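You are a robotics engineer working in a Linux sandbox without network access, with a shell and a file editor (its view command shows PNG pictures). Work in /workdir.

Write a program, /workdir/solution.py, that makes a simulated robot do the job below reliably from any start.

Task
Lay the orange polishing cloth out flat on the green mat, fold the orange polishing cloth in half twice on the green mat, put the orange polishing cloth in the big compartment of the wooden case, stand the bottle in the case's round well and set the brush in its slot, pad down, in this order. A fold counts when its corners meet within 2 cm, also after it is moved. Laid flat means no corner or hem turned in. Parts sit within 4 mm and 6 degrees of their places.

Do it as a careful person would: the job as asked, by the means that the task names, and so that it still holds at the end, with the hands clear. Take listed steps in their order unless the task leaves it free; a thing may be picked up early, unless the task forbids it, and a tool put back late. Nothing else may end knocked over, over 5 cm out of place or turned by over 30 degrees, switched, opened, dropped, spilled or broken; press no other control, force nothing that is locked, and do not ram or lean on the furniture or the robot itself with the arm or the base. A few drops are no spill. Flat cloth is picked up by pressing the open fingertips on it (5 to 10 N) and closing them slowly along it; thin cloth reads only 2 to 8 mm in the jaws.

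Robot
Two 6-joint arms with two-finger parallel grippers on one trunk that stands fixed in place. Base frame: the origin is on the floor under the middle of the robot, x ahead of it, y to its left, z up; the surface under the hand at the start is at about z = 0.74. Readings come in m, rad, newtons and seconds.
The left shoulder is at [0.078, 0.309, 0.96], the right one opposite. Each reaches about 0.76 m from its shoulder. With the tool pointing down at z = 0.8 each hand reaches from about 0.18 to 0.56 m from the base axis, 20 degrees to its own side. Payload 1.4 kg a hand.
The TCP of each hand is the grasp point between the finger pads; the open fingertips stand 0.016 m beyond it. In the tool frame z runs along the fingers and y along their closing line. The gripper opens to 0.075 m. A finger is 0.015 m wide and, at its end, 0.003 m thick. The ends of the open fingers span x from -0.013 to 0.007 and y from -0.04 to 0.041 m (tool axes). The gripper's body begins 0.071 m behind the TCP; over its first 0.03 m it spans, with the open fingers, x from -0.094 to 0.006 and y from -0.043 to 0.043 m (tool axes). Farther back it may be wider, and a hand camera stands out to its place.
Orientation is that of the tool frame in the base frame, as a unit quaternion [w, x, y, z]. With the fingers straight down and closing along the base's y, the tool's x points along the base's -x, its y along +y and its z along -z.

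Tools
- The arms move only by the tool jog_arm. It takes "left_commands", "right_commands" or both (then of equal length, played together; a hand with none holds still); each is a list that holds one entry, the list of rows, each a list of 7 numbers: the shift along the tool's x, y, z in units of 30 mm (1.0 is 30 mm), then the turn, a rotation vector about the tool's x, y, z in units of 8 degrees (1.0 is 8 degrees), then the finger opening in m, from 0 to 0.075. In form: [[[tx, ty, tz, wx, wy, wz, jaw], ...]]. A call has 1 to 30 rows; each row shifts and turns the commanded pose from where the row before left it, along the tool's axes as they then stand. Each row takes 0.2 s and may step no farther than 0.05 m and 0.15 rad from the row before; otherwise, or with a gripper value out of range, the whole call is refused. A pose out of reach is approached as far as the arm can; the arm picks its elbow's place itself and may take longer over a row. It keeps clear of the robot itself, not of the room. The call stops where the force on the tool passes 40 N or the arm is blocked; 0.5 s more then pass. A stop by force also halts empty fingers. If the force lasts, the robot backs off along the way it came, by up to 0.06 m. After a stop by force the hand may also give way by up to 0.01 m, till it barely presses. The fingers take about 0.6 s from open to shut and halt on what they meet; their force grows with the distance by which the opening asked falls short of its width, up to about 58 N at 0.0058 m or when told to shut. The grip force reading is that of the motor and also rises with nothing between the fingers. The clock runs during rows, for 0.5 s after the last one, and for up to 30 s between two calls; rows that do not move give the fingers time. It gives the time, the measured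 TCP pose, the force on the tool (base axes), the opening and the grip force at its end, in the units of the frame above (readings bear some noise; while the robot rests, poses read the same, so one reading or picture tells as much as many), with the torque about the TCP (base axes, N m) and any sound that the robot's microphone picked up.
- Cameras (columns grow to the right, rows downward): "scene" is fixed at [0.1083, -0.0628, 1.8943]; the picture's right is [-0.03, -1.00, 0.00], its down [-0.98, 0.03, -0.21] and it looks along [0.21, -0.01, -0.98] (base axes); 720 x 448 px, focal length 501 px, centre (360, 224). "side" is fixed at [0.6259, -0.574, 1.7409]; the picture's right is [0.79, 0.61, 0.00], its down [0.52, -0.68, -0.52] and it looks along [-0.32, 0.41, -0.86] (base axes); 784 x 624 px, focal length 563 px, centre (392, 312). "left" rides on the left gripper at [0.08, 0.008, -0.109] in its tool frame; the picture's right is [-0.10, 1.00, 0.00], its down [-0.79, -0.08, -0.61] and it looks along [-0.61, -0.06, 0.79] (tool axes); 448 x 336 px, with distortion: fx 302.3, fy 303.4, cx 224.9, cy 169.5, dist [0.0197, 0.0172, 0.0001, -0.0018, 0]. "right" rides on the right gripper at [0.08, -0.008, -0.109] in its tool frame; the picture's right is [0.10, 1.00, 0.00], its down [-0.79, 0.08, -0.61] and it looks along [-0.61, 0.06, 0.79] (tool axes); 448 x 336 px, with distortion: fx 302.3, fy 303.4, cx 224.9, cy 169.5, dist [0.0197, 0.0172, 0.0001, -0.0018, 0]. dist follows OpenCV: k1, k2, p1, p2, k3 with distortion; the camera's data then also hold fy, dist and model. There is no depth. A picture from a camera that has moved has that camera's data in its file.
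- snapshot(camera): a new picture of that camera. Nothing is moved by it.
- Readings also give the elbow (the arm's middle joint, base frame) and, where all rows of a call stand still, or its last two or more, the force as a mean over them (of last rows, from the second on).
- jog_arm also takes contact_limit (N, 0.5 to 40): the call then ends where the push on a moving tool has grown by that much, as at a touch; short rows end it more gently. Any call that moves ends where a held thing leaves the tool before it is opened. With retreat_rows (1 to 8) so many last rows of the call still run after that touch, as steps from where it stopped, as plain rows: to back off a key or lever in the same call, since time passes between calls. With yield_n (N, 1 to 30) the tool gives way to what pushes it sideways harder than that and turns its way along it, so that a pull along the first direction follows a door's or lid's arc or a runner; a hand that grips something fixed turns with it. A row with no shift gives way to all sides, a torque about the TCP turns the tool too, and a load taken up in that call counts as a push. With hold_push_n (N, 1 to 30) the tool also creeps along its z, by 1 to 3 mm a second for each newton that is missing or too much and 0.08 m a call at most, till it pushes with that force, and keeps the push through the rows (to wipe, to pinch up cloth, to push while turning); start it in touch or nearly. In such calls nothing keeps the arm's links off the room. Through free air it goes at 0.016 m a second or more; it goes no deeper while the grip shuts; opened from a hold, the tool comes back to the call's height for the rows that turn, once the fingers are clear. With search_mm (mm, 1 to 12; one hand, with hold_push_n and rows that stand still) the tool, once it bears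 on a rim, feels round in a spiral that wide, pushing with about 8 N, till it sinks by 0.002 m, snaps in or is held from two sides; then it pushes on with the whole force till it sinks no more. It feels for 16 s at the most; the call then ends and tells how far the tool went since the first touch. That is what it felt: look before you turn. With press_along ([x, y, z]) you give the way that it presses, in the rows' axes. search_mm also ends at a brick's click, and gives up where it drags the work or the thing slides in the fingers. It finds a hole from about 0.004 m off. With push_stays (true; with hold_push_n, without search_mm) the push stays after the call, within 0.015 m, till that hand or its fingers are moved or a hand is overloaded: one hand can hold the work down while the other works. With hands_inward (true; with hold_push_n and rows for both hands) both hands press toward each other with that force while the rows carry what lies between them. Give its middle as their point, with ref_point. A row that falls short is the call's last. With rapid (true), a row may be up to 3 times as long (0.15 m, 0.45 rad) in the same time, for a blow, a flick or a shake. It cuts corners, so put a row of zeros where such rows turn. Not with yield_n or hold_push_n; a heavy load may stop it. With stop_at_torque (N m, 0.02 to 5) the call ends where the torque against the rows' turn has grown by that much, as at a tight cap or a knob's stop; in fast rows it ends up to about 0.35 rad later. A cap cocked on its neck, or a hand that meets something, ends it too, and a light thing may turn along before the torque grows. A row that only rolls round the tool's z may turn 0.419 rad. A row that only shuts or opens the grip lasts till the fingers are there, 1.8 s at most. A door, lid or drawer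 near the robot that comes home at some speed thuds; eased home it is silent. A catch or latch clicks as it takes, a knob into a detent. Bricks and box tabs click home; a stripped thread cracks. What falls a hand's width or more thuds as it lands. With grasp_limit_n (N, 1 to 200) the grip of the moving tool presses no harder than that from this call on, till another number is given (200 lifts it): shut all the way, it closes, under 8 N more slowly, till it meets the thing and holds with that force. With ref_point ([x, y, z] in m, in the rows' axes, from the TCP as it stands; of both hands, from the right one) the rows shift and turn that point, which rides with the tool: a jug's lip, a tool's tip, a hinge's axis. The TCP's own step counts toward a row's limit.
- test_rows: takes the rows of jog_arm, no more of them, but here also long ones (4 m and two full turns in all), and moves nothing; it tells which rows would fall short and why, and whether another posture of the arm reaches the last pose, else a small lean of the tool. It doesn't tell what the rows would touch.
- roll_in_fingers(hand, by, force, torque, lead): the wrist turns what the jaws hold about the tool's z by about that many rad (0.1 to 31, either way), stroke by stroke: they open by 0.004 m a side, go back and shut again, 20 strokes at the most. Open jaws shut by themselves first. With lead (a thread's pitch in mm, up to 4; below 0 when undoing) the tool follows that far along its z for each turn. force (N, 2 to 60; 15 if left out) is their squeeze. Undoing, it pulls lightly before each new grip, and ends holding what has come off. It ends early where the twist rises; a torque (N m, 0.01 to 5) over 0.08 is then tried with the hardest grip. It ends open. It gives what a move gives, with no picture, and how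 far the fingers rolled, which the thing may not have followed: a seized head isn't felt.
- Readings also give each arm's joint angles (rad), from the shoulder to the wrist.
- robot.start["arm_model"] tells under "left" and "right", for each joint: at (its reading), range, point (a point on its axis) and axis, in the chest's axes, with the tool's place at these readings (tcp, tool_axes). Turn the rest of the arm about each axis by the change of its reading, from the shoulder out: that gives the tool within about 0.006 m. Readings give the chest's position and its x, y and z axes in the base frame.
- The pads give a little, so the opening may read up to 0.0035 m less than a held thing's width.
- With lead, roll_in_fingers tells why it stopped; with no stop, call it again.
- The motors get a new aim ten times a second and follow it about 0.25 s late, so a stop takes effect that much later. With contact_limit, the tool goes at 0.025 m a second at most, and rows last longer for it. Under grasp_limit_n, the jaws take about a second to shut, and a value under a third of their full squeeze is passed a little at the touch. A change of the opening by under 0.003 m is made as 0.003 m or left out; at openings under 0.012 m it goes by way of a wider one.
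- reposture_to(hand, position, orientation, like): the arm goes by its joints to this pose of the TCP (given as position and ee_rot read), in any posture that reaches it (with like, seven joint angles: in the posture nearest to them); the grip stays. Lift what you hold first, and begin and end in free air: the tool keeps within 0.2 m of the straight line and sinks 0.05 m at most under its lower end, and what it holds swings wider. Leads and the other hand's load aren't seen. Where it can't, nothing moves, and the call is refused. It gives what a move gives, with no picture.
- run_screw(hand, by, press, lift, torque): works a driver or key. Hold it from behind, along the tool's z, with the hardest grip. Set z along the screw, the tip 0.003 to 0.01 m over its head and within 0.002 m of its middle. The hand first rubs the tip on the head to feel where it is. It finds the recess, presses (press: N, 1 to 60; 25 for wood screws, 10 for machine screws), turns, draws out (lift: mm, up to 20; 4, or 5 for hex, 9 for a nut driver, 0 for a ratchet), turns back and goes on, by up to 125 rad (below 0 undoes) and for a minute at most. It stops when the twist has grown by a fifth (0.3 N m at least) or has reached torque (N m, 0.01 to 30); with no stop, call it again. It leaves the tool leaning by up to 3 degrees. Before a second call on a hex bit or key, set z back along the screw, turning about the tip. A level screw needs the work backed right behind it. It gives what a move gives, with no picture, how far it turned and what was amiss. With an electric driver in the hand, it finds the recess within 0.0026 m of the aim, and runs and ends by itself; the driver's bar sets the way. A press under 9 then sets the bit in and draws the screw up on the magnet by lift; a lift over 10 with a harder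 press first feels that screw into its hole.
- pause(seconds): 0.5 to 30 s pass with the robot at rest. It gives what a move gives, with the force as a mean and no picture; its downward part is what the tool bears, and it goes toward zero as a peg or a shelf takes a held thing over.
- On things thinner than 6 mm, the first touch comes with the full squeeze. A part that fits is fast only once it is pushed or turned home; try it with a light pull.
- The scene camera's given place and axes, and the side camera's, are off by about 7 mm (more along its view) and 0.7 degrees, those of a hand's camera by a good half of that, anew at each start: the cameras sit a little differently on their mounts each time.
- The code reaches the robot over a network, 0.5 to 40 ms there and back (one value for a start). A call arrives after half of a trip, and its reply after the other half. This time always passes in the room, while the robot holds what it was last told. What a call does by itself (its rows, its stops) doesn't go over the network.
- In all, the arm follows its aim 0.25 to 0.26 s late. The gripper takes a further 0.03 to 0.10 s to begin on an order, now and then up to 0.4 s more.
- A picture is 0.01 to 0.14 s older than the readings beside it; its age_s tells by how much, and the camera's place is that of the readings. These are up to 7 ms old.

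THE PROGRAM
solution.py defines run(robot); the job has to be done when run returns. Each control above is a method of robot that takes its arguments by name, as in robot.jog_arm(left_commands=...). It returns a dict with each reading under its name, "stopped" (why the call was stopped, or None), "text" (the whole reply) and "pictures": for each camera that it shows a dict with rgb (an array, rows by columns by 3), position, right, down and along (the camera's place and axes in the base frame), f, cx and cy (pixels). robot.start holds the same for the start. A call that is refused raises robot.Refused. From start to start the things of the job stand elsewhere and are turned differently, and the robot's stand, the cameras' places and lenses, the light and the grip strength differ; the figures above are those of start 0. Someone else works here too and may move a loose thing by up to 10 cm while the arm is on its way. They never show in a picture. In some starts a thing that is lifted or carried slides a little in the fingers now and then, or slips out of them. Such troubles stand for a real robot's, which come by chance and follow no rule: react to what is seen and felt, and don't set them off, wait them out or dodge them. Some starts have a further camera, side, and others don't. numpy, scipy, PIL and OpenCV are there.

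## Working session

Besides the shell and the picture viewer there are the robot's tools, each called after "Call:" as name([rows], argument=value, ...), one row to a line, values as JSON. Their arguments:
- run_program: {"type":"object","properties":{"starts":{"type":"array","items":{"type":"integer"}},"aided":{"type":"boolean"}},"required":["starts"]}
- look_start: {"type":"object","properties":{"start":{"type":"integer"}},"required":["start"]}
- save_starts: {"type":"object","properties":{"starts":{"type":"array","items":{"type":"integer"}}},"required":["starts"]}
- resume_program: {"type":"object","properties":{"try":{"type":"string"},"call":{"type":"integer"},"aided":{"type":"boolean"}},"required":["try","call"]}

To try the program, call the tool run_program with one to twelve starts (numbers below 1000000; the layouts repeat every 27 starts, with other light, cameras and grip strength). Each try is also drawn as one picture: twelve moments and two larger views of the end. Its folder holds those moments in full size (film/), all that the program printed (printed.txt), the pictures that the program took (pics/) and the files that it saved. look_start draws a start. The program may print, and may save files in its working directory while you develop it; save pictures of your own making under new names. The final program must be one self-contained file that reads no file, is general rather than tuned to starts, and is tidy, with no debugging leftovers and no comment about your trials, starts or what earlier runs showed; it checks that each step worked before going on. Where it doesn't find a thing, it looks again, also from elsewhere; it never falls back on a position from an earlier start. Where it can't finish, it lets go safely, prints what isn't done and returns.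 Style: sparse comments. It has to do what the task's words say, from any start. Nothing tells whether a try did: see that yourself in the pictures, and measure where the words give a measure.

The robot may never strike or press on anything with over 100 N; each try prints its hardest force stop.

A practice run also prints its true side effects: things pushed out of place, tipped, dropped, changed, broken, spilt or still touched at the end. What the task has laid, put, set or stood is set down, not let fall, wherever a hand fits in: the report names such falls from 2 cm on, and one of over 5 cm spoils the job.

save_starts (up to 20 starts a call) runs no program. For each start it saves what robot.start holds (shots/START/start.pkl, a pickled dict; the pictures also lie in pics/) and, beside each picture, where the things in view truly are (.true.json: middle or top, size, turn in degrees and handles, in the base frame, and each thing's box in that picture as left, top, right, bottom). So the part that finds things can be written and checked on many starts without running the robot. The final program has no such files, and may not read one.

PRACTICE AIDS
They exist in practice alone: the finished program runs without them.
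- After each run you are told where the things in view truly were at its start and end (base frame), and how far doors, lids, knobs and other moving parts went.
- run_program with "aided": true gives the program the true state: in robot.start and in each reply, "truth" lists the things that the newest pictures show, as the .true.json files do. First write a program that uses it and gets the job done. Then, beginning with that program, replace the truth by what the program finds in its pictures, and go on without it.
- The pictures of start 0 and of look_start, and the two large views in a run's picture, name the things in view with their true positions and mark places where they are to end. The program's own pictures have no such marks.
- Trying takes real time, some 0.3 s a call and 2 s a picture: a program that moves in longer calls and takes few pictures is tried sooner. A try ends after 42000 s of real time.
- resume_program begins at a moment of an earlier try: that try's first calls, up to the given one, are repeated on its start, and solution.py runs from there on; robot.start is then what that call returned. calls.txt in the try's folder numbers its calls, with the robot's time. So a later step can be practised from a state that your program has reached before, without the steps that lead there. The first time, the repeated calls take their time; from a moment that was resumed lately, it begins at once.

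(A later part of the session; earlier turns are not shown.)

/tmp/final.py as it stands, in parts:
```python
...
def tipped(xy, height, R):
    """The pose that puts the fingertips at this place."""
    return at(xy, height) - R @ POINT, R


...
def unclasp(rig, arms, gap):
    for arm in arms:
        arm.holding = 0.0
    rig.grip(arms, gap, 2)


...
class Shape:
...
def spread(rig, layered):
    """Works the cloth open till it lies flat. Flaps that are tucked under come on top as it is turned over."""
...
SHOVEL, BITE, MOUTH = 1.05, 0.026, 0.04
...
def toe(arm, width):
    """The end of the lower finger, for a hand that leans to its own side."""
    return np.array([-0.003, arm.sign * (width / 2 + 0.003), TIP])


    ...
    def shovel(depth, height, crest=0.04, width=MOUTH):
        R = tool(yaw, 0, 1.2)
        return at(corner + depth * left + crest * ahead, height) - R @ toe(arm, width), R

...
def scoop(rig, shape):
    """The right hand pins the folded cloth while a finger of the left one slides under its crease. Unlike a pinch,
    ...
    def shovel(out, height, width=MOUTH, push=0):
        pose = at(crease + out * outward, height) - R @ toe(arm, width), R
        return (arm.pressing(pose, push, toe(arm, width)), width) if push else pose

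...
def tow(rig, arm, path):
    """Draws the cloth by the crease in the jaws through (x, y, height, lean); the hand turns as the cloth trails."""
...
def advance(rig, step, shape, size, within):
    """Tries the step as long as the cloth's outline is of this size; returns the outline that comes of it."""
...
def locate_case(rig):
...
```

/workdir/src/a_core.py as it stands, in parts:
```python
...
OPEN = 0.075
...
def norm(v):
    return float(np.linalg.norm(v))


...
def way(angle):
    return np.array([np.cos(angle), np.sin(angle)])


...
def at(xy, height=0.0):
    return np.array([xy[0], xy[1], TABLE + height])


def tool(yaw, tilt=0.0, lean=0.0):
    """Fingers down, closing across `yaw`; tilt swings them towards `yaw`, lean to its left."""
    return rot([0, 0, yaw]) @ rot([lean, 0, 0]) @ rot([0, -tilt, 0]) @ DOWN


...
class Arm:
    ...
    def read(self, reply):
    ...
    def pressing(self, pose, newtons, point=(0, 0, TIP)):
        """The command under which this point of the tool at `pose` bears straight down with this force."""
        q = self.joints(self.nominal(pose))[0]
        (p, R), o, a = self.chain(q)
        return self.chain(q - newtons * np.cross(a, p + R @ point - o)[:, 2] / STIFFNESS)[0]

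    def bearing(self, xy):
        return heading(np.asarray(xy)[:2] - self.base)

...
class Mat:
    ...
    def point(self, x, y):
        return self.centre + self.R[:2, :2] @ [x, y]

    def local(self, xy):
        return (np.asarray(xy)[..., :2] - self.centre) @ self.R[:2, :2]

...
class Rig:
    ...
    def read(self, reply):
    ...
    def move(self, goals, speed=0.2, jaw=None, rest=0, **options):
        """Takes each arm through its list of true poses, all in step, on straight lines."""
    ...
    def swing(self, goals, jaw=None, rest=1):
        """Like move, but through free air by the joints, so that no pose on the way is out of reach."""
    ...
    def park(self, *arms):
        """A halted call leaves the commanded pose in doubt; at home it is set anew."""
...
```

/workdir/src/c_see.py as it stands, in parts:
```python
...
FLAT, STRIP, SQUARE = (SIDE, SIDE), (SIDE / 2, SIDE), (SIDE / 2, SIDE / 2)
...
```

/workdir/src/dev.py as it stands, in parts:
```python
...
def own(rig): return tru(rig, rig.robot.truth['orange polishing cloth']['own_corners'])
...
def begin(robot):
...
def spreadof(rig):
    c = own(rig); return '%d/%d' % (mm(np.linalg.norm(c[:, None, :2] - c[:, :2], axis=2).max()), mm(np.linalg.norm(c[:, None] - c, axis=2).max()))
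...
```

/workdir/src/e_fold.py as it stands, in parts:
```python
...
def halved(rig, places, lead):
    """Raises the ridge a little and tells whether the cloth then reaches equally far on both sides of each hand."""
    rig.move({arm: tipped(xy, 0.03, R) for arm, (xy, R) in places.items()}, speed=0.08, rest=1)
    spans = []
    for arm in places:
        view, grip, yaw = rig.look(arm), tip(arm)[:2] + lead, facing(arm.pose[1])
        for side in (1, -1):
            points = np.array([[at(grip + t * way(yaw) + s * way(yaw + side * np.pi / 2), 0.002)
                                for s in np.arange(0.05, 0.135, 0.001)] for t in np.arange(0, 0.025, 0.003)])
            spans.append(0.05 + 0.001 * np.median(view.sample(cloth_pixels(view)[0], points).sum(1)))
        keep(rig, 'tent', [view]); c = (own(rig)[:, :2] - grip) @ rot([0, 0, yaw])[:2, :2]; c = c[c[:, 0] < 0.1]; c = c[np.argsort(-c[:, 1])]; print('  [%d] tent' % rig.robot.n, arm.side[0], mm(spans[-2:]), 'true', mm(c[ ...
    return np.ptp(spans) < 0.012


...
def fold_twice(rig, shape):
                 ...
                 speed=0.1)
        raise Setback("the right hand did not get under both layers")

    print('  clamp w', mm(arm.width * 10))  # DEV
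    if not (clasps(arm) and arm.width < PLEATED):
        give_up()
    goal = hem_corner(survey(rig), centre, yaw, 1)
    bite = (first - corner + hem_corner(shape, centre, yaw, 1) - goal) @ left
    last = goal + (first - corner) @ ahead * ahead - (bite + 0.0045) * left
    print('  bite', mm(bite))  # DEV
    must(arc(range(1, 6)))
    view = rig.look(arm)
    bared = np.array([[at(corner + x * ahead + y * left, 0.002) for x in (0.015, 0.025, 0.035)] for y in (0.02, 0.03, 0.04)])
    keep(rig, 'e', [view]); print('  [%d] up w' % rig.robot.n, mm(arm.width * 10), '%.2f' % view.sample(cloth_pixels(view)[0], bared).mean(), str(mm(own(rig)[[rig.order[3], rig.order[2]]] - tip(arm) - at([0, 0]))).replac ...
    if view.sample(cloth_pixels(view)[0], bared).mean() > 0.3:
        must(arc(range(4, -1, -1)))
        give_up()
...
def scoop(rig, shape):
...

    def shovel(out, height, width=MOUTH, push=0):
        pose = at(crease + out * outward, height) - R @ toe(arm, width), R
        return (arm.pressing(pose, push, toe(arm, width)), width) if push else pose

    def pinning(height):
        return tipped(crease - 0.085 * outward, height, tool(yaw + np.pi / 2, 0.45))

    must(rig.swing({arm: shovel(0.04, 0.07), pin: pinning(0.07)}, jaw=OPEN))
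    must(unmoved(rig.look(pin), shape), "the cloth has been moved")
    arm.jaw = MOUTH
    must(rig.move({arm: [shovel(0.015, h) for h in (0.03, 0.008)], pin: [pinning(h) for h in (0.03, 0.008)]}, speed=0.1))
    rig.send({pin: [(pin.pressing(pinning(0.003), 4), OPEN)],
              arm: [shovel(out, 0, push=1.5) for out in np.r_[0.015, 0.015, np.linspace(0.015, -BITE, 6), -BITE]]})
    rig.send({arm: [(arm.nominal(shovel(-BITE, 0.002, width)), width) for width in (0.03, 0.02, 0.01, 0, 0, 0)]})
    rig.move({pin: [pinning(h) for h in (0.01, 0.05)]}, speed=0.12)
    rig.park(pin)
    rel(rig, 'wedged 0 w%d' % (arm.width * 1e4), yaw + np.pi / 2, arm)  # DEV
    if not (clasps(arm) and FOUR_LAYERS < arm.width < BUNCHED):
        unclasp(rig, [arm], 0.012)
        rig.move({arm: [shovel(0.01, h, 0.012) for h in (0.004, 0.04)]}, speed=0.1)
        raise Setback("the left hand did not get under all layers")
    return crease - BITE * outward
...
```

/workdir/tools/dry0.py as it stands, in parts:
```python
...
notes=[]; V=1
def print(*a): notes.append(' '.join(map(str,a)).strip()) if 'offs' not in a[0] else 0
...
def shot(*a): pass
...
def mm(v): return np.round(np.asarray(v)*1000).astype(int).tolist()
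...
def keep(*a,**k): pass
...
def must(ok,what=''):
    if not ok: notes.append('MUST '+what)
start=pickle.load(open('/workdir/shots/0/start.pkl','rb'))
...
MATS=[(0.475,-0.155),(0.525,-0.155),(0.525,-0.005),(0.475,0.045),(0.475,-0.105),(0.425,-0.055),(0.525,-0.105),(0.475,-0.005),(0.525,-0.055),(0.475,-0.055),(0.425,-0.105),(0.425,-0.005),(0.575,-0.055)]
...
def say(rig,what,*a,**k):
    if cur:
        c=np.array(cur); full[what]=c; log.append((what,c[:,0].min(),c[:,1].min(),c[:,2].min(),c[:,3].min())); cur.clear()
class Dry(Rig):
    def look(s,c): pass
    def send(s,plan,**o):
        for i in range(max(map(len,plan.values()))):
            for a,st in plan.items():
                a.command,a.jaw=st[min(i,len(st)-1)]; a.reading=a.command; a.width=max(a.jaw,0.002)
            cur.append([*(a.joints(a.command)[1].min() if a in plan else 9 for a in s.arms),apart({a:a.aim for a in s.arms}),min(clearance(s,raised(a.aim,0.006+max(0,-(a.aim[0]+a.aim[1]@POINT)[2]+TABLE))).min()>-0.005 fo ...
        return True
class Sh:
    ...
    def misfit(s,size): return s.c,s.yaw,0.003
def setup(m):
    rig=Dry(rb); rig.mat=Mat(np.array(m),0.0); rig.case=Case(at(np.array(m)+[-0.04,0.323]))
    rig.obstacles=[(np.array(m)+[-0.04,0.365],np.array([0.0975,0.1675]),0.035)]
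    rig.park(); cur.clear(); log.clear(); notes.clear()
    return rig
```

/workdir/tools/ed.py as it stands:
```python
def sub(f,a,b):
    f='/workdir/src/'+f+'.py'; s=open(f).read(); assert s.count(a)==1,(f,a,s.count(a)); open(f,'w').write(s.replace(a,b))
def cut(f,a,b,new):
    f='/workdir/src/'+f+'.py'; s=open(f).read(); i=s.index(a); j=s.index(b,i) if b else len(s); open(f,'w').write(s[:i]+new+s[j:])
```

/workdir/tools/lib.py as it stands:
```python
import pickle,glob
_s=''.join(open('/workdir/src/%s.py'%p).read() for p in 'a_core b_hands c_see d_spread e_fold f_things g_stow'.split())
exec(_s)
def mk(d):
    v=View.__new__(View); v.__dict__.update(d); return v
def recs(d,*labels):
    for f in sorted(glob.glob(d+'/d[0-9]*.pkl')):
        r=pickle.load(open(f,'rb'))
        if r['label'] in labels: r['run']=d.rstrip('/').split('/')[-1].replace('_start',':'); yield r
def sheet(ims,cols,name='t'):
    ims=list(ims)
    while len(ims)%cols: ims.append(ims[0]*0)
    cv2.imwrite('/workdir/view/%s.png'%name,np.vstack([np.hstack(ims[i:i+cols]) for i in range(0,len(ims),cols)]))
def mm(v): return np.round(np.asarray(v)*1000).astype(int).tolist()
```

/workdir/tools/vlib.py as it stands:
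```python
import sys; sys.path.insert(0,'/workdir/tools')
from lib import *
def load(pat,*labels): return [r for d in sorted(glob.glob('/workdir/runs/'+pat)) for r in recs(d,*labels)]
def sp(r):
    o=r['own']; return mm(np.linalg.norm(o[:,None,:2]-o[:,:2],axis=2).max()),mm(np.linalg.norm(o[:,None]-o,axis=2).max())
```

```bash
cd /workdir; cp -r src src_bak_266; python3 - <<'E'
exec(open('tools/ed.py').read())
sub('e_fold','return np.ptp(spans) < 0.012','return np.ptp(spans) < 0.0145')
sub('e_fold','last = goal + (first - corner) @ ahead * ahead - (bite + 0.0045) * left','last = goal + ((first - corner) @ ahead - 0.004) * ahead - (bite + 0.0055) * left')
sub('e_fold','''    def shovel(out, height, width=MOUTH, push=0):
        pose = at(crease + out * outward, height) - R @ toe(arm, width), R''','''    def shovel(out, height, width=MOUTH, push=0, aside=0.0):
        pose = at(crease + out * outward + aside * way(yaw), height) - R @ toe(arm, width), R''')
sub('e_fold','crease - 0.085 * outward, height','crease - V[0] * outward, height')
sub('e_fold','''              arm: [shovel(out, 0, push=1.5) for out in np.r_[0.015, 0.015, np.linspace(0.015, -BITE, 6), -BITE]]})
''','''              arm: [shovel(out, 0, push=1.5, aside=aside) for out, aside in V[1]]})
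    keep(rig, 'scoop', [rig.look(arm), rig.look(pin)], crease=crease, yaw=yaw, var=V[2])  # DEV
''')
E
cat > src/exp112.py <<'E'
STRAIGHT = [(o, 0) for o in np.r_[0.015, 0.015, np.linspace(0.015, -BITE, 6), -BITE]]
SAW = list(zip(np.r_[0.015, 0.015, 0.015, np.linspace(0.008, -BITE, 13), -BITE], np.r_[0, 0, 0, 0.016 * np.array([0.5, 1, 0.33, -0.33, -1, -0.33, 0.33, 1, 0.33, -0.33, -1, -0.4, 0.1]), 0]))
VS = [(0.042, STRAIGHT, 'near'), (0.045, SAW, 'nearsaw'), (0.07, SAW, 'farsaw')]
V = VS[0]
def shove(rig, shape):
    def pose(share, height):
        *xy, yaw = first + share * (last - first)
        return tipped(xy, height, tool(yaw + offset, tilt))
    arm, first = rig.right, np.hstack(shape.misfit(SQUARE)[:2])
    last = np.r_[rig.mat.point(-0.045, -0.05), rig.mat.yaw]
    offset, tilt = arm.bearing(last), np.interp(norm(first[:2] - arm.base), (0.53, 0.57), (0.45, 0.6))
    rig.swing({arm: pose(0, 0.07)}, jaw=OPEN)
    must(rig.move({arm: [pose(0, height) for height in (0.03, 0.006)]}, speed=0.12))
    rig.send({arm: [(arm.pressing(pose(share, 0), 4), OPEN) for share in np.r_[0, 0, np.linspace(0, 1.0, 9), 1]]})
    rig.move({arm: [pose(1, height) for height in (0.01, 0.04)]}, speed=0.12)
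def trial(rig, shape):
    arm = rig.left; yaw = shape.misfit(SQUARE)[1]
    def offs():
        c = own(rig)[rig.order]; return (c[1:] - c[0])[:, :2]
    before, s0 = offs(), spreadof(rig)
    try: grip = scoop(rig, shape)
    except Setback as s: print('TRIAL', V[2], 'setback', s, mm(arm.width * 10)); return
    w = arm.width
    tow(rig, arm, [np.r_[grip + [0, 0.025], 0.02, SHOVEL], np.r_[grip + [0, 0.05], 0.008, SHOVEL]])
    shot(rig, arm, 'pulled'); mid = offs()
    unclasp(rig, [arm], 0.014)
    p, R = arm.aim
    rig.move({arm: [(p + [0, 0.03, 0], R), (p + [0, 0.04, 0.05], R)]}, speed=0.1)
    print('TRIAL', V[2], 'w', mm(w * 10), s0, '->', spreadof(rig), 'dy', mm((mid - before)[:, 1]), 'dx', mm((mid - before)[:, 0]))
def main(robot):
    global LIMIT, V
    LIMIT = 600
    rig = begin(robot); locate_case(rig); k = int(abs(robot.start['left_position'][0]) * 1e4)
    for attempt in range(3):
        try:
            shape = spread(rig, attempt > 0); say(rig, 'flat'); LIMIT = 760
            shape = advance(rig, fold_once, shape, FLAT, 0.012)
            shape = advance(rig, fold_twice, shape, STRIP, 0.016)
            for _ in range(2): shape = advance(rig, turn, shape, SQUARE, 0.03)
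            print('   turned', spreadof(rig))
            for i in range(20):
                if rig.mat.local(shape.centre)[1] > 0.02: shape = advance(rig, shove, shape, SQUARE, 0.04)
                V = VS[(k + i) % len(VS)]
                shape = advance(rig, trial, shape, SQUARE, 0.04)
        except Setback as s: print('  again', s)
        if rig.robot.t > 400: break
E
cat > tools/dry23.py <<'E'
exec(open('/workdir/tools/dry0.py').read())
exec(open('/workdir/src/exp112.py').read())
def unmoved(*a): return True
def rel(*a): pass
clasps=lambda arm:(setattr(arm,'width',0.003),True)[1]
for m in MATS[::3]:
    rig=setup(m)
    for V in VS:
      for y in (-0.005,-0.05):
        try: scoop(rig,Sh(rig.mat.point(-0.045,y),0,SQUARE))
        except Exception as e: notes.append('X')
        rig.park(); say(rig,V[2])
    builtins.print(m,*['%s %.2f %.2f %.3f %d'%l for l in log],*[n for n in notes])
E
python3 tools/dry23.py
```

```text
(0.475, -0.155) near 0.31 0.31 0.011 1 near 0.31 0.31 0.010 1 nearsaw 0.31 0.31 0.014 1 nearsaw 0.31 0.31 0.012 1 farsaw 0.31 0.31 0.034 1 farsaw 0.31 0.31 0.034 1
(0.475, 0.045) near 0.31 0.31 0.011 1 near 0.31 0.31 0.012 1 nearsaw 0.31 0.31 0.013 1 nearsaw 0.31 0.31 0.014 1 farsaw 0.31 0.31 0.032 1 farsaw 0.31 0.31 0.033 1
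(0.525, -0.105) near 0.31 0.31 0.012 1 near 0.31 0.31 0.011 1 nearsaw 0.31 0.31 0.014 1 nearsaw 0.27 0.31 0.014 1 farsaw 0.31 0.31 0.032 1 farsaw 0.27 0.31 0.032 1
(0.475, -0.055) near 0.31 0.31 0.013 1 near 0.31 0.31 0.012 1 nearsaw 0.31 0.31 0.015 1 nearsaw 0.31 0.31 0.015 1 farsaw 0.31 0.31 0.034 1 farsaw 0.31 0.31 0.034 1
(0.575, -0.055) near 0.20 0.11 0.009 1 near 0.12 0.22 0.010 1 nearsaw 0.10 0.12 0.011 1 nearsaw 0.03 0.23 0.012 1 farsaw 0.10 0.18 0.030 1 farsaw 0.03 0.28 0.030 1
```

```bash
cd /workdir; python3 tools/build.py ALL exp112
```

```text
(no output)
```

Call:
run_program(starts=[184,185,186,187,188,189,191,192,195,196,199,200], aided=true)

```text
start 184: the program ran to its end; ended at 760 s after 527 calls; force stops 0; side effects: none; picture: runs/267_start184/film.png
truly, at the start (base frame, m): orange polishing cloth middle [0.479, -0.423, 0.753], its own corners [[0.481, -0.321, 0.741], [0.487, -0.407, 0.741], [0.521, -0.488, 0.696], [0.461, -0.385, 0.763]], 20% lying open; green mat top [0.525, -0.055, 0.74], turned -90.0 degrees; big compartment of the wooden case top [0.485, 0.298, 0.75], turned -90.0 degrees; cleaner bottle middle [0.535, 0.528, 0.789], turned 131.0 degrees; record brush middle [0.449, 0.432, 0.76], turned -81.0 degrees; cleaning job tray middle [0.485, 0.31, 0.747], turned -90.0 degrees; wooden case middle [0.485, 0.268, 0.758], turned -90.0 degrees
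truly, at the end (base frame, m): orange polishing cloth middle [0.5, -0.005, 0.743], its own corners [[0.549, -0.071, 0.744], [0.549, -0.076, 0.742], [0.548, -0.071, 0.742], [0.549, -0.071, 0.741]], 27% lying open; green mat top [0.525, -0.055, 0.74], turned -90.0 degrees; big compartment of the wooden case top [0.484, 0.304, 0.75], turned -90.0 degrees; cleaner bottle middle [0.535, 0.528, 0.789], turned 131.0 degrees; record brush middle [0.449, 0.432, 0.76], turned -81.0 degrees; wooden case middle [0.484, 0.274, 0.758], turned -90.0 degrees; cleaning job tray middle [0.485, 0.31, 0.747], turned -90.0 degrees
truly, parts that move: channel one fader slides from 0 (shut) to 70 (open) mm: 0 at the start, 0 to 0 on the way, 0 at the end; channel two fader slides from 0 (shut) to 70 (open) mm: 8 at the start, 8 to 8 on the way, 8 at the end; channel three fader slides from 0 (shut) to 70 (open) mm: 4 at the start, 4 to 4 on the way, 4 at the end; channel four fader slides from 0 (shut) to 70 (open) mm: 0 at the start, 0 to 0 on the way, 0 at the end; rack amplifier power switch turns from -13 (shut) to 13 (open) degrees: -13 at the start, -13 to -13 on the way, -13 at the end

start 185: the program ran to its end; ended at 764 s after 484 calls; force stops 0; side effects: care cloth is still touched; picture: runs/267_start185/film.png
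truly, at the start (base frame, m): orange polishing cloth middle [0.549, -0.384, 0.758], its own corners [[0.539, -0.275, 0.741], [0.559, -0.36, 0.741], [0.628, -0.461, 0.741], [0.476, -0.386, 0.741]], 28% lying open; green mat top [0.525, -0.105, 0.74], turned -90.0 degrees; big compartment of the wooden case top [0.485, 0.248, 0.75], turned -90.0 degrees; cleaner bottle middle [0.525, 0.476, 0.789], turned 106.0 degrees; record brush middle [0.449, 0.382, 0.76], turned -81.0 degrees; cleaning job tray middle [0.485, 0.26, 0.747], turned -90.0 degrees; wooden case middle [0.485, 0.218, 0.758], turned -90.0 degrees
truly, at the end (base frame, m): orange polishing cloth middle [0.486, -0.152, 0.744], its own corners [[0.545, -0.198, 0.745], [0.551, -0.213, 0.741], [0.55, -0.21, 0.743], [0.548, -0.199, 0.743]], 25% lying open; green mat top [0.525, -0.105, 0.74], turned -90.0 degrees; big compartment of the wooden case top [0.484, 0.255, 0.75], turned -90.0 degrees; cleaner bottle middle [0.525, 0.476, 0.789], turned 106.0 degrees; record brush middle [0.449, 0.382, 0.76], turned -81.0 degrees; wooden case middle [0.484, 0.225, 0.758], turned -90.0 degrees; cleaning job tray middle [0.485, 0.26, 0.747], turned -90.0 degrees; channel one fader middle [0.485, -0.747, 0.789], slid to 0.0 (shut 0.0, open 0.07)
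truly, parts that move: channel one fader slides from 0 (shut) to 70 (open) mm: 0 at the start, 0 to 0 on the way, 0 at the end; channel two fader slides from 0 (shut) to 70 (open) mm: 8 at the start, 8 to 8 on the way, 8 at the end; channel three fader slides from 0 (shut) to 70 (open) mm: 4 at the start, 4 to 4 on the way, 4 at the end; channel four fader slides from 0 (shut) to 70 (open) mm: 0 at the start, 0 to 0 on the way, 0 at the end

start 186: the program ran to its end; ended at 763 s after 524 calls; force stops 0; side effects: care cloth is still touched; picture: runs/267_start186/film.png
truly, at the start (base frame, m): orange polishing cloth middle [0.482, -0.344, 0.755], its own corners [[0.504, -0.233, 0.741], [0.519, -0.321, 0.741], [0.544, -0.426, 0.741], [0.425, -0.367, 0.742]], 34% lying open; green mat top [0.475, -0.055, 0.74], turned -90.0 degrees; big compartment of the wooden case top [0.435, 0.298, 0.75], turned -90.0 degrees; cleaner bottle middle [0.498, 0.512, 0.789], turned -99.0 degrees; record brush middle [0.399, 0.432, 0.76], turned -81.0 degrees; cleaning job tray middle [0.435, 0.31, 0.747], turned -90.0 degrees; wooden case middle [0.435, 0.268, 0.758], turned -90.0 degrees
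truly, at the end (base frame, m): orange polishing cloth middle [0.439, -0.06, 0.747], its own corners [[0.485, -0.126, 0.741], [0.488, -0.123, 0.741], [0.494, -0.125, 0.747], [0.494, -0.125, 0.745]], 25% lying open; green mat top [0.475, -0.055, 0.74], turned -90.0 degrees; big compartment of the wooden case top [0.435, 0.3, 0.75], turned -90.0 degrees; cleaner bottle middle [0.498, 0.512, 0.789], turned -99.0 degrees; record brush middle [0.399, 0.432, 0.76], turned -81.0 degrees; wooden case middle [0.435, 0.27, 0.758], turned -90.0 degrees; cleaning job tray middle [0.435, 0.31, 0.747], turned -90.0 degrees; channel one fader middle [0.435, -0.697, 0.789], slid to 0.0 (shut 0.0, open 0.07); channel two fader middle [0.431, -0.728, 0.789], slid to 0.008 (shut 0.0, open 0.07); channel three fader middle [0.416, -0.754, 0.789], slid to 0.004 (shut 0.0, open 0.07); channel four fader middle [0.401, -0.781, 0.789], slid to 0.0 (shut 0.0, open 0.07); channel five fader middle [0.397, -0.812, 0.789], slid to 0.008 (shut 0.0, open 0.07)
truly, parts that move: channel one fader slides from 0 (shut) to 70 (open) mm: 0 at the start, 0 to 0 on the way, 0 at the end; channel two fader slides from 0 (shut) to 70 (open) mm: 8 at the start, 8 to 8 on the way, 8 at the end; channel three fader slides from 0 (shut) to 70 (open) mm: 4 at the start, 4 to 4 on the way, 4 at the end; channel four fader slides from 0 (shut) to 70 (open) mm: 0 at the start, 0 to 0 on the way, 0 at the end; channel five fader slides from 0 (shut) to 70 (open) mm: 8 at the start, 8 to 8 on the way, 8 at the end; channel six fader slides from 0 (shut) to 70 (open) mm: 4 at the start, 4 to 4 on the way, 4 at the end

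start 187: the program ran to its end; ended at 762 s after 494 calls; force stops 0; side effects: care cloth is still touched; picture: runs/267_start187/film.png
truly, at the start (base frame, m): orange polishing cloth middle [0.395, -0.443, 0.755], its own corners [[0.402, -0.321, 0.741], [0.416, -0.406, 0.741], [0.476, -0.525, 0.741], [0.333, -0.456, 0.741]], 29% lying open; green mat top [0.475, -0.105, 0.74], turned -90.0 degrees; big compartment of the wooden case top [0.435, 0.248, 0.75], turned -90.0 degrees; cleaner bottle middle [0.422, 0.478, 0.789], turned 26.0 degrees; record brush middle [0.399, 0.382, 0.76], turned -81.0 degrees; cleaning job tray middle [0.435, 0.26, 0.747], turned -90.0 degrees; wooden case middle [0.435, 0.218, 0.758], turned -90.0 degrees
truly, at the end (base frame, m): orange polishing cloth middle [0.441, -0.106, 0.744], its own corners [[0.492, -0.159, 0.741], [0.493, -0.154, 0.744], [0.506, -0.169, 0.741], [0.501, -0.161, 0.757]], 25% lying open; green mat top [0.475, -0.105, 0.74], turned -90.0 degrees; big compartment of the wooden case top [0.435, 0.254, 0.75], turned -90.0 degrees; cleaner bottle middle [0.422, 0.478, 0.789], turned 26.0 degrees; record brush middle [0.399, 0.382, 0.76], turned -81.0 degrees; wooden case middle [0.435, 0.224, 0.758], turned -90.0 degrees; cleaning job tray middle [0.435, 0.26, 0.747], turned -90.0 degrees
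truly, parts that move: channel one fader slides from 0 (shut) to 70 (open) mm: 0 at the start, 0 to 0 on the way, 0 at the end; channel two fader slides from 0 (shut) to 70 (open) mm: 8 at the start, 8 to 8 on the way, 8 at the end; channel three fader slides from 0 (shut) to 70 (open) mm: 4 at the start, 4 to 4 on the way, 4 at the end; channel four fader slides from 0 (shut) to 70 (open) mm: 0 at the start, 0 to 0 on the way, 0 at the end; channel five fader slides from 0 (shut) to 70 (open) mm: 8 at the start, 8 to 8 on the way, 8 at the end; channel six fader slides from 0 (shut) to 70 (open) mm: 4 at the start, 4 to 4 on the way, 4 at the end; effect fader slides from 0 (shut) to 70 (open) mm: 0 at the start, 0 to 0 on the way, 0 at the end

start 188: the program ran to its end; ended at 611 s after 321 calls; force stops 0; side effects: care cloth is still touched; picture: runs/267_start188/film.png
truly, at the start (base frame, m): orange polishing cloth middle [0.49, -0.536, 0.752], its own corners [[0.504, -0.432, 0.741], [0.511, -0.514, 0.741], [0.526, -0.588, 0.694], [0.519, -0.53, 0.752]], 20% lying open; green mat top [0.525, -0.155, 0.74], turned -90.0 degrees; big compartment of the wooden case top [0.485, 0.198, 0.75], turned -90.0 degrees; cleaner bottle middle [0.545, 0.332, 0.794], turned -75.0 degrees; record brush middle [0.449, 0.332, 0.76], turned -81.0 degrees; cleaning job tray middle [0.485, 0.21, 0.747], turned -90.0 degrees; wooden case middle [0.485, 0.168, 0.758], turned -90.0 degrees
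truly, at the end (base frame, m): orange polishing cloth middle [0.453, -0.132, 0.742], its own corners [[0.34, -0.001, 0.742], [0.358, -0.23, 0.761], [0.539, -0.265, 0.74], [0.547, -0.023, 0.741]], 86% lying open; green mat top [0.525, -0.155, 0.74], turned -90.0 degrees; big compartment of the wooden case top [0.485, 0.198, 0.75], turned -90.0 degrees; cleaner bottle middle [0.545, 0.332, 0.794], turned -75.0 degrees; record brush middle [0.449, 0.332, 0.76], turned -81.0 degrees; wooden case middle [0.485, 0.168, 0.758], turned -90.0 degrees; cleaning job tray middle [0.485, 0.21, 0.747], turned -90.0 degrees
truly, parts that move: channel one fader slides from 0 (shut) to 70 (open) mm: 0 at the start, 0 to 0 on the way, 0 at the end; channel two fader slides from 0 (shut) to 70 (open) mm: 8 at the start, 8 to 8 on the way, 8 at the end; channel three fader slides from 0 (shut) to 70 (open) mm: 4 at the start, 4 to 4 on the way, 4 at the end; channel four fader slides from 0 (shut) to 70 (open) mm: 0 at the start, 0 to 0 on the way, 0 at the end; channel five fader slides from 0 (shut) to 70 (open) mm: 8 at the start, 8 to 8 on the way, 8 at the end

start 189: the program ran to its end; ended at 763 s after 440 calls; force stops 0; side effects: none; picture: runs/267_start189/film.png
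truly, at the start (base frame, m): orange polishing cloth middle [0.447, -0.444, 0.756], its own corners [[0.411, -0.342, 0.741], [0.452, -0.416, 0.741], [0.53, -0.51, 0.741], [0.487, -0.414, 0.741]], 26% lying open; green mat top [0.475, -0.155, 0.74], turned -90.0 degrees; big compartment of the wooden case top [0.435, 0.198, 0.75], turned -90.0 degrees; cleaner bottle middle [0.5, 0.435, 0.789], turned -43.0 degrees; record brush middle [0.399, 0.332, 0.76], turned -81.0 degrees; cleaning job tray middle [0.435, 0.21, 0.747], turned -90.0 degrees; wooden case middle [0.435, 0.168, 0.758], turned -90.0 degrees
truly, at the end (base frame, m): orange polishing cloth middle [0.438, -0.156, 0.743], its own corners [[0.491, -0.221, 0.744], [0.49, -0.22, 0.743], [0.493, -0.207, 0.751], [0.504, -0.214, 0.742]], 28% lying open; green mat top [0.475, -0.155, 0.74], turned -90.0 degrees; big compartment of the wooden case top [0.435, 0.198, 0.75], turned -90.0 degrees; cleaner bottle middle [0.5, 0.435, 0.789], turned -43.0 degrees; record brush middle [0.399, 0.332, 0.76], turned -81.0 degrees; cleaning job tray middle [0.435, 0.21, 0.747], turned -90.0 degrees; wooden case middle [0.435, 0.168, 0.758], turned -90.0 degrees
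truly, parts that move: channel one fader slides from 0 (shut) to 70 (open) mm: 0 at the start, 0 to 0 on the way, 0 at the end; channel two fader slides from 0 (shut) to 70 (open) mm: 8 at the start, 8 to 8 on the way, 8 at the end; channel three fader slides from 0 (shut) to 70 (open) mm: 4 at the start, 4 to 4 on the way, 4 at the end; channel four fader slides from 0 (shut) to 70 (open) mm: 0 at the start, 0 to 0 on the way, 0 at the end; channel five fader slides from 0 (shut) to 70 (open) mm: 8 at the start, 8 to 8 on the way, 8 at the end; channel six fader slides from 0 (shut) to 70 (open) mm: 4 at the start, 4 to 4 on the way, 4 at the end

start 191: the program ran to its end; ended at 760 s after 515 calls; force stops 0; side effects: none; picture: runs/267_start191/film.png
truly, at the start (base frame, m): orange polishing cloth middle [0.508, -0.236, 0.757], its own corners [[0.471, -0.147, 0.741], [0.516, -0.216, 0.741], [0.597, -0.288, 0.741], [0.5, -0.174, 0.776]], 23% lying open; green mat top [0.525, -0.005, 0.74], turned -90.0 degrees; big compartment of the wooden case top [0.485, 0.348, 0.75], turned -90.0 degrees; cleaner bottle middle [0.54, 0.547, 0.789], turned 124.0 degrees; record brush middle [0.449, 0.482, 0.76], turned -81.0 degrees; cleaning job tray middle [0.485, 0.36, 0.747], turned -90.0 degrees; wooden case middle [0.485, 0.318, 0.758], turned -90.0 degrees
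truly, at the end (base frame, m): orange polishing cloth middle [0.497, 0.043, 0.743], its own corners [[0.551, -0.027, 0.741], [0.549, -0.025, 0.742], [0.562, 0.0, 0.746], [0.548, -0.03, 0.741]], 28% lying open; green mat top [0.525, -0.005, 0.74], turned -90.0 degrees; big compartment of the wooden case top [0.485, 0.351, 0.75], turned -90.0 degrees; cleaner bottle middle [0.54, 0.547, 0.789], turned 124.0 degrees; record brush middle [0.449, 0.482, 0.76], turned -81.0 degrees; wooden case middle [0.485, 0.321, 0.758], turned -90.0 degrees; cleaning job tray middle [0.485, 0.36, 0.747], turned -90.0 degrees
truly, parts that move: channel one fader slides from 0 (shut) to 70 (open) mm: 0 at the start, 0 to 0 on the way, 0 at the end; channel two fader slides from 0 (shut) to 70 (open) mm: 8 at the start, 8 to 8 on the way, 8 at the end; channel three fader slides from 0 (shut) to 70 (open) mm: 4 at the start, 4 to 4 on the way, 4 at the end; channel four fader slides from 0 (shut) to 70 (open) mm: 0 at the start, 0 to 0 on the way, 0 at the end; channel six fader slides from 0 (shut) to 70 (open) mm: 4 at the start, 4 to 4 on the way, 4 at the end; channel five fader slides from 0 (shut) to 70 (open) mm: 8 at the start, 8 to 8 on the way, 8 at the end

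start 192: the program ran to its end; ended at 760 s after 527 calls; force stops 0; side effects: care cloth is still touched; picture: runs/267_start192/film.png
truly, at the start (base frame, m): orange polishing cloth middle [0.541, -0.464, 0.759], its own corners [[0.508, -0.372, 0.741], [0.549, -0.44, 0.741], [0.622, -0.532, 0.741], [0.56, -0.426, 0.76]], 24% lying open; green mat top [0.525, -0.155, 0.74], turned -90.0 degrees; big compartment of the wooden case top [0.485, 0.198, 0.75], turned -90.0 degrees; cleaner bottle middle [0.576, 0.42, 0.789], turned 148.0 degrees; record brush middle [0.449, 0.332, 0.76], turned -81.0 degrees; cleaning job tray middle [0.485, 0.21, 0.747], turned -90.0 degrees; wooden case middle [0.485, 0.168, 0.758], turned -90.0 degrees
truly, at the end (base frame, m): orange polishing cloth middle [0.486, -0.164, 0.745], its own corners [[0.549, -0.22, 0.744], [0.546, -0.22, 0.742], [0.546, -0.22, 0.741], [0.547, -0.217, 0.745]], 25% lying open; green mat top [0.525, -0.155, 0.74], turned -90.0 degrees; big compartment of the wooden case top [0.484, 0.21, 0.75], turned -90.0 degrees; cleaner bottle middle [0.576, 0.42, 0.789], turned 148.0 degrees; record brush middle [0.449, 0.332, 0.76], turned -81.0 degrees; wooden case middle [0.484, 0.18, 0.758], turned -90.0 degrees; cleaning job tray middle [0.485, 0.21, 0.747], turned -90.0 degrees
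truly, parts that move: channel one fader slides from 0 (shut) to 70 (open) mm: 0 at the start, 0 to 0 on the way, 0 at the end; channel two fader slides from 0 (shut) to 70 (open) mm: 8 at the start, 8 to 8 on the way, 8 at the end; channel three fader slides from 0 (shut) to 70 (open) mm: 4 at the start, 4 to 4 on the way, 4 at the end; channel four fader slides from 0 (shut) to 70 (open) mm: 0 at the start, 0 to 0 on the way, 0 at the end; channel five fader slides from 0 (shut) to 70 (open) mm: 8 at the start, 8 to 8 on the way, 8 at the end; channel six fader slides from 0 (shut) to 70 (open) mm: 4 at the start, 4 to 4 on the way, 4 at the end; effect fader slides from 0 (shut) to 70 (open) mm: 0 at the start, 0 to 0 on the way, 0 at the end

start 195: the program ran to its end; ended at 760 s after 528 calls; force stops 0; side effects: care cloth is still touched; picture: runs/267_start195/film.png
truly, at the start (base frame, m): orange polishing cloth middle [0.467, -0.399, 0.757], its own corners [[0.415, -0.306, 0.741], [0.476, -0.368, 0.741], [0.572, -0.44, 0.741], [0.403, -0.442, 0.741]], 30% lying open; green mat top [0.475, -0.105, 0.74], turned -90.0 degrees; big compartment of the wooden case top [0.435, 0.248, 0.75], turned -90.0 degrees; cleaner bottle middle [0.499, 0.487, 0.789], turned 25.0 degrees; record brush middle [0.399, 0.382, 0.76], turned -81.0 degrees; cleaning job tray middle [0.435, 0.26, 0.747], turned -90.0 degrees; wooden case middle [0.435, 0.218, 0.758], turned -90.0 degrees
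truly, at the end (base frame, m): orange polishing cloth middle [0.446, -0.062, 0.743], its own corners [[0.494, -0.126, 0.748], [0.495, -0.131, 0.747], [0.5, -0.129, 0.741], [0.499, -0.124, 0.741]], 26% lying open; green mat top [0.475, -0.105, 0.74], turned -90.0 degrees; big compartment of the wooden case top [0.434, 0.26, 0.75], turned -89.0 degrees; cleaner bottle middle [0.499, 0.487, 0.789], turned 25.0 degrees; record brush middle [0.399, 0.382, 0.76], turned -81.0 degrees; wooden case middle [0.434, 0.23, 0.758], turned -89.0 degrees; cleaning job tray middle [0.435, 0.26, 0.747], turned -90.0 degrees
truly, parts that move: channel one fader slides from 0 (shut) to 70 (open) mm: 0 at the start, 0 to 0 on the way, 0 at the end; channel two fader slides from 0 (shut) to 70 (open) mm: 8 at the start, 8 to 8 on the way, 8 at the end; channel three fader slides from 0 (shut) to 70 (open) mm: 4 at the start, 4 to 4 on the way, 4 at the end

start 196: the program ran to its end; ended at 760 s after 475 calls; force stops 0; side effects: none; picture: runs/267_start196/film.png
truly, at the start (base frame, m): orange polishing cloth middle [0.47, -0.497, 0.753], its own corners [[0.458, -0.385, 0.741], [0.485, -0.473, 0.741], [0.568, -0.554, 0.741], [0.371, -0.53, 0.741]], 36% lying open; green mat top [0.525, -0.155, 0.74], turned -90.0 degrees; big compartment of the wooden case top [0.485, 0.198, 0.75], turned -90.0 degrees; cleaner bottle middle [0.528, 0.438, 0.789], turned 37.0 degrees; record brush middle [0.449, 0.332, 0.76], turned -81.0 degrees; cleaning job tray middle [0.485, 0.21, 0.747], turned -90.0 degrees; wooden case middle [0.485, 0.168, 0.758], turned -90.0 degrees
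truly, at the end (base frame, m): orange polishing cloth middle [0.492, -0.153, 0.743], its own corners [[0.545, -0.214, 0.75], [0.543, -0.22, 0.741], [0.54, -0.218, 0.743], [0.548, -0.22, 0.745]], 27% lying open; green mat top [0.525, -0.155, 0.74], turned -90.0 degrees; big compartment of the wooden case top [0.485, 0.198, 0.75], turned -90.0 degrees; cleaner bottle middle [0.528, 0.438, 0.789], turned 37.0 degrees; record brush middle [0.449, 0.332, 0.76], turned -81.0 degrees; cleaning job tray middle [0.485, 0.21, 0.747], turned -90.0 degrees; wooden case middle [0.485, 0.168, 0.758], turned -90.0 degrees
truly, parts that move: channel one fader slides from 0 (shut) to 70 (open) mm: 0 at the start, 0 to 0 on the way, 0 at the end; channel two fader slides from 0 (shut) to 70 (open) mm: 8 at the start, 8 to 8 on the way, 8 at the end; channel three fader slides from 0 (shut) to 70 (open) mm: 4 at the start, 4 to 4 on the way, 4 at the end; channel four fader slides from 0 (shut) to 70 (open) mm: 0 at the start, 0 to 0 on the way, 0 at the end; channel five fader slides from 0 (shut) to 70 (open) mm: 8 at the start, 8 to 8 on the way, 8 at the end; channel six fader slides from 0 (shut) to 70 (open) mm: 4 at the start, 4 to 4 on the way, 4 at the end; effect fader slides from 0 (shut) to 70 (open) mm: 0 at the start, 0 to 0 on the way, 0 at the end; rack amplifier power switch turns from -13 (shut) to 13 (open) degrees: -13 at the start, -13 to -13 on the way, -13 at the end

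start 199: the program ran to its end; ended at 761 s after 477 calls; force stops 1, the hardest at 41 N; side effects: none; picture: runs/267_start199/film.png
truly, at the start (base frame, m): orange polishing cloth middle [0.471, -0.449, 0.757], its own corners [[0.434, -0.355, 0.741], [0.466, -0.429, 0.741], [0.555, -0.503, 0.741], [0.5, -0.4, 0.745]], 27% lying open; green mat top [0.475, -0.105, 0.74], turned -90.0 degrees; big compartment of the wooden case top [0.435, 0.248, 0.75], turned -90.0 degrees; cleaner bottle middle [0.495, 0.382, 0.794], turned -75.0 degrees; record brush middle [0.399, 0.382, 0.76], turned -81.0 degrees; cleaning job tray middle [0.435, 0.26, 0.747], turned -90.0 degrees; wooden case middle [0.435, 0.218, 0.758], turned -90.0 degrees
truly, at the end (base frame, m): orange polishing cloth middle [0.44, -0.088, 0.745], its own corners [[0.504, -0.128, 0.746], [0.508, -0.132, 0.746], [0.506, -0.143, 0.741], [0.507, -0.141, 0.741]], 25% lying open; green mat top [0.475, -0.105, 0.74], turned -90.0 degrees; big compartment of the wooden case top [0.435, 0.248, 0.75], turned -90.0 degrees; cleaner bottle middle [0.495, 0.382, 0.794], turned -75.0 degrees; record brush middle [0.399, 0.382, 0.76], turned -81.0 degrees; wooden case middle [0.435, 0.218, 0.758], turned -90.0 degrees; cleaning job tray middle [0.435, 0.26, 0.747], turned -90.0 degrees
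truly, parts that move: channel one fader slides from 0 (shut) to 70 (open) mm: 0 at the start, 0 to 0 on the way, 0 at the end; channel two fader slides from 0 (shut) to 70 (open) mm: 8 at the start, 8 to 8 on the way, 8 at the end; channel three fader slides from 0 (shut) to 70 (open) mm: 4 at the start, 4 to 4 on the way, 4 at the end; channel four fader slides from 0 (shut) to 70 (open) mm: 0 at the start, 0 to 0 on the way, 0 at the end

start 200: the program ran to its end; ended at 760 s after 497 calls; force stops 0; side effects: care cloth is still touched; picture: runs/267_start200/film.png
truly, at the start (base frame, m): orange polishing cloth middle [0.415, -0.523, 0.706], its own corners [[0.407, -0.431, 0.752], [0.432, -0.469, 0.741], [0.438, -0.526, 0.598], [0.376, -0.551, 0.62]], 15% lying open; green mat top [0.475, -0.105, 0.74], turned -90.0 degrees; big compartment of the wooden case top [0.435, 0.248, 0.75], turned -90.0 degrees; cleaner bottle middle [0.444, 0.488, 0.789], turned -121.0 degrees; record brush middle [0.399, 0.382, 0.76], turned -81.0 degrees; cleaning job tray middle [0.435, 0.26, 0.747], turned -90.0 degrees; wooden case middle [0.435, 0.218, 0.758], turned -90.0 degrees
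truly, at the end (base frame, m): orange polishing cloth middle [0.438, -0.118, 0.744], its own corners [[0.499, -0.175, 0.742], [0.498, -0.174, 0.743], [0.5, -0.173, 0.741], [0.501, -0.172, 0.741]], 23% lying open; green mat top [0.475, -0.105, 0.74], turned -90.0 degrees; big compartment of the wooden case top [0.433, 0.262, 0.75], turned -90.0 degrees; cleaner bottle middle [0.444, 0.488, 0.789], turned -121.0 degrees; record brush middle [0.399, 0.382, 0.76], turned -81.0 degrees; wooden case middle [0.434, 0.232, 0.758], turned -90.0 degrees; cleaning job tray middle [0.435, 0.26, 0.747], turned -90.0 degrees
truly, parts that move: channel one fader slides from 0 (shut) to 70 (open) mm: 0 at the start, 0 to 0 on the way, 0 at the end; channel two fader slides from 0 (shut) to 70 (open) mm: 8 at the start, 8 to 8 on the way, 8 at the end; channel three fader slides from 0 (shut) to 70 (open) mm: 4 at the start, 4 to 4 on the way, 4 at the end; channel four fader slides from 0 (shut) to 70 (open) mm: 0 at the start, 0 to 0 on the way, 0 at the end; channel five fader slides from 0 (shut) to 70 (open) mm: 8 at the start, 8 to 8 on the way, 8 at the end; channel six fader slides from 0 (shut) to 70 (open) mm: 4 at the start, 4 to 4 on the way, 4 at the end
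```

```bash
cd /workdir; for d in runs/267_*; do echo == ${d##*/}; grep -hE "\] flat|free2|turned|TRIAL|again|stopped|setback [ftsp]" $d/log.txt | grep -v "^Trying" | sed -e 's/ open .*//; s/ b \[.*//; s/  */ /g; s/TRIAL //; s/, /,/g; s/ dx.*//; s/\/[0-9]*//g' | cut -c1-70| tr '\n' '|'; echo; done
```

```text
== 267_start184
[187 285s] flat| [232] free2 12 [[2,0,1],[0,12,9],[2,5,18]]| turned 13|near setback the left hand did not get under all layers 121|nearsaw w 40 13 -> 12 dy [0,0,0]|farsaw w 37 12 -> 9 dy [1,3,5]|near w 35 9 -> 9 dy [1,1,2]|nearsaw w 29 9 -> 8 dy [0,1,0]|farsaw w 31 8 -> 7 dy [0,1,1]|near w 37 7 -> 8 dy [0,0,1]|nearsaw w 37 8 -> 8 dy [0,-1,-1]|farsaw w 37 9 -> 7 dy [-1,0,0]|near w 33 7 -> 7 dy [1,1,1]|nearsaw w 35 7 -> 5 dy [-1,1,0]|farsaw w 40 5 -> 5 dy [0,0,0]|
== 267_start185
[217 380s] flat| [260] free2 21 [[1,5,4],[-6,0,0],[-13,-10,15]]| turned 17|nearsaw setback the left hand did not get under all layers 120|farsaw w 25 17 -> 21 dy [5,5,7]|near w 28 17 -> 19 dy [0,2,2]|nearsaw w 28 19 -> 21 dy [0,1,2]|farsaw w 37 20 -> 20 dy [1,1,0]|near w 30 20 -> 20 dy [1,1,0]|nearsaw w 35 18 -> 19 dy [1,1,1]|farsaw w 32 19 -> 18 dy [0,0,0]|
== 267_start186
[161 247s] flat| [204] free2 10 [[4,5,0],[-6,4,7],[-6,2,10]]| turned 11|farsaw w 37 11 -> 11 dy [1,2,1]|near w 37 10 -> 12 dy [0,0,0]|nearsaw w 33 12 -> 10 dy [0,-1,-1]|farsaw w 37 10 -> 11 dy [0,0,1]|near w 30 11 -> 12 dy [0,0,1]|nearsaw w 33 11 -> 12 dy [1,0,0]|farsaw w 33 12 -> 10 dy [0,0,-1]|near w 33 10 -> 12 dy [0,0,1]|nearsaw w 37 12 -> 10 dy [0,-1,-2]|farsaw w 33 11 -> 12 dy [0,-2,-1]|near w 30 12 -> 11 dy [0,0,-1]|nearsaw w 33 10 -> 10 dy [0,0,-1]|
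== 267_start187
 ! stopped 91 row 3 (left hand): the held thing left the tool; the com|[251 420s] flat| [294] free2 17 [[-2,-1,3],[-16,7,3],[-17,-1,15]]| turned 18|near w 40 18 -> 17 dy [1,1,0]|nearsaw w 37 17 -> 17 dy [1,-1,-1]|farsaw setback the left hand did not get under all layers 130|near w 34 16 -> 18 dy [0,-2,-3]|nearsaw w 37 18 -> 19 dy [0,-1,0]|farsaw w 40 19 -> 19 dy [-1,-1,-2]|near w 31 19 -> 20 dy [0,0,-1]|
== 267_start188

== 267_start189
[294 546s] flat| setback fold_twice the right hand did not get under both layers| setback fold_twice the right hand did not get under both layers| setback fold_twice the right hand did not get under both layers| [413] free2 17 [[-1,1,1],[-14,-6,-1],[2,-14,16]]|
== 267_start191
[156 238s] flat| [199] free2 18 [[1,18,0],[-3,16,0],[-8,3,7]]| turned 19|nearsaw setback the left hand did not get under all layers 116|farsaw setback the left hand did not get under all layers 143|near setback the left hand did not get under all layers 122|nearsaw w 27 28 -> 41 dy [3,5,15]|farsaw w 31 41 -> 39 dy [8,8,5]|near w 31 37 -> 35 dy [1,0,-2]|nearsaw w 31 35 -> 33 dy [0,0,-2]|farsaw w 31 30 -> 31 dy [0,0,0]|near w 31 31 -> 33 dy [1,0,0]|nearsaw w 34 30 -> 32 dy [0,1,1]|farsaw w 34 32 -> 34 dy [1,1,0]|near w 34 31 -> 33 dy [1,1,1]|nearsaw w 34 33 -> 33 dy [1,1,1]|
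== 267_start192
[160 246s] flat| [207] free2 17 [[0,-3,1],[-2,-6,7],[-8,-15,2]]| turned 15|nearsaw w 38 15 -> 12 dy [0,-1,-3]|farsaw w 38 12 -> 11 dy [0,-1,-1]|near w 32 11 -> 9 dy [-1,-1,-2]|nearsaw w 35 9 -> 10 dy [0,0,0]|farsaw w 32 10 -> 9 dy [0,-1,-1]|near w 32 8 -> 7 dy [0,0,0]|nearsaw w 35 7 -> 7 dy [0,-1,0]|farsaw w 35 6 -> 7 dy [2,1,1]|near w 35 7 -> 7 dy [0,-1,0]|nearsaw w 32 6 -> 6 dy [1,0,0]|farsaw w 38 6 -> 5 dy [-1,-1,0]|near w 35 4 -> 4 dy [1,0,0]|
== 267_start195
[129 195s] flat| setback fold_twice the right hand did not get under both layers| [196] free2 20 [[-1,4,0],[3,20,13],[6,13,13]]| turned 22|nearsaw w 34 22 -> 17 dy [-1,3,4]|farsaw w 29 17 -> 16 dy [-1,1,1]|near w 25 16 -> 14 dy [0,2,3]|nearsaw w 28 13 -> 13 dy [0,1,1]|farsaw w 36 13 -> 12 dy [0,1,2]|near w 37 12 -> 9 dy [-1,2,1]|nearsaw w 37 9 -> 9 dy [0,0,1]|farsaw w 35 10 -> 8 dy [0,2,3]|near w 35 8 -> 8 dy [-1,-1,2]|nearsaw w 32 9 -> 8 dy [1,1,1]|farsaw w 34 8 -> 8 dy [-1,0,1]|near w 34 8 -> 9 dy [-1,-1,0]|nearsaw w 28 9 -> 8 dy [1,1,0]|
== 267_start196
[217 370s] flat| setback fold_twice the right hand did not get under both layers| setback fold_twice the right hand did not get under both layers| [307] free2 12 [[3,-2,2],[-5,3,1],[0,-8,15]]| turned 9|farsaw w 38 9 -> 7 dy [0,2,2]|near w 38 8 -> 7 dy [0,0,0]|nearsaw w 26 7 -> 9 dy [0,-1,1]|farsaw w 26 7 -> 8 dy [0,0,0]|near w 32 8 -> 8 dy [0,-1,-1]|nearsaw w 26 8 -> 8 dy [1,0,0]|
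== 267_start199
 ! stopped 93 row 4 (right hand): the force on the tool passed its lim|[291 489s] flat| [334] free2 15 [[1,1,0],[-10,-6,4],[-8,-11,6]]| turned 16|near w 30 16 -> 15 dy [0,-1,0]|nearsaw w 33 16 -> 15 dy [1,-1,0]|farsaw w 26 15 -> 20 dy [0,3,5]|near setback the left hand did not get under all layers 118|nearsaw w 30 15 -> 15 dy [0,-1,0]|
== 267_start200
 ! stopped 74 row 3 (left hand): the held thing left the tool; the com| ! stopped 91 row 3 (right hand): the arm was blocked; the commanded p|[183 300s] flat| [226] free2 9 [[0,-3,1],[2,0,1],[-3,-7,2]]| turned 9|near w 37 9 -> 7 dy [1,0,-1]|nearsaw w 31 6 -> 5 dy [0,-1,-1]|farsaw w 34 5 -> 5 dy [-1,-1,-1]|near w 34 4 -> 4 dy [0,0,0]|nearsaw w 28 4 -> 4 dy [0,0,0]|farsaw w 31 4 -> 3 dy [0,0,0]|near w 34 3 -> 4 dy [0,-1,-1]|nearsaw w 37 3 -> 4 dy [-1,-1,-1]|farsaw w 34 4 -> 4 dy [1,1,1]|near w 34 4 -> 4 dy [-1,-1,0]|
```

```bash
cd /workdir; grep -h -B1 "TRIAL.*setback" runs/267_*/log.txt | grep wedged | cut -c1-80; cd tools; cat > f23.py <<'E'
from vlib import *
ims=[]
for d in sorted(glob.glob('/workdir/runs/267_*')):
    R=list(recs(d,'scoop','f')); k=0
    for i,r in enumerate(R):
        if r['label']!='scoop' or i+1>=len(R): continue
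        k+=1
        if k>2: break
        im=np.hstack([cv2.resize(v['rgb'][...,::-1],None,fx=0.62,fy=0.62,interpolation=cv2.INTER_AREA)[:,40:230] for v in (*r['views'],R[i+1]['views'][0])]).copy()
        cv2.putText(im,'%s %s'%(r['run'],r['var']),(3,12),0,0.45,(255,255,255),1)
        ims.append(im)
sheet(ims,3)
E
python3 f23.py
```

```text
  [271] wedged 0 w0 12/15 [[0,1,1],[-12,-2,6],[-7,0,13]] b [27, -53, 1]
  [299] wedged 0 w0 16/16 [[-5,1,1],[2,-7,0],[8,-8,5]] b [27, -61, 1]
  [389] wedged 0 w87 16/18 [[4,-1,3],[-8,-12,2],[-3,-5,17]] b [12, -102, 1]
  [238] wedged 0 w17 22/23 [[-16,1,0],[-13,-2,0],[3,-10,7]] b [21, -56, 1]
  [255] wedged 0 w129 23/24 [[-16,2,0],[-14,-1,0],[5,-9,7]] b [22, -58, 1]
  [281] wedged 0 w17 28/28 [[-11,0,0],[-7,0,0],[15,-9,5]] b [27, -105, 1]
  [448] wedged 0 w0 15/16 [[-1,2,0],[10,-1,4],[14,3,5]] b [27, -107, 1]
```

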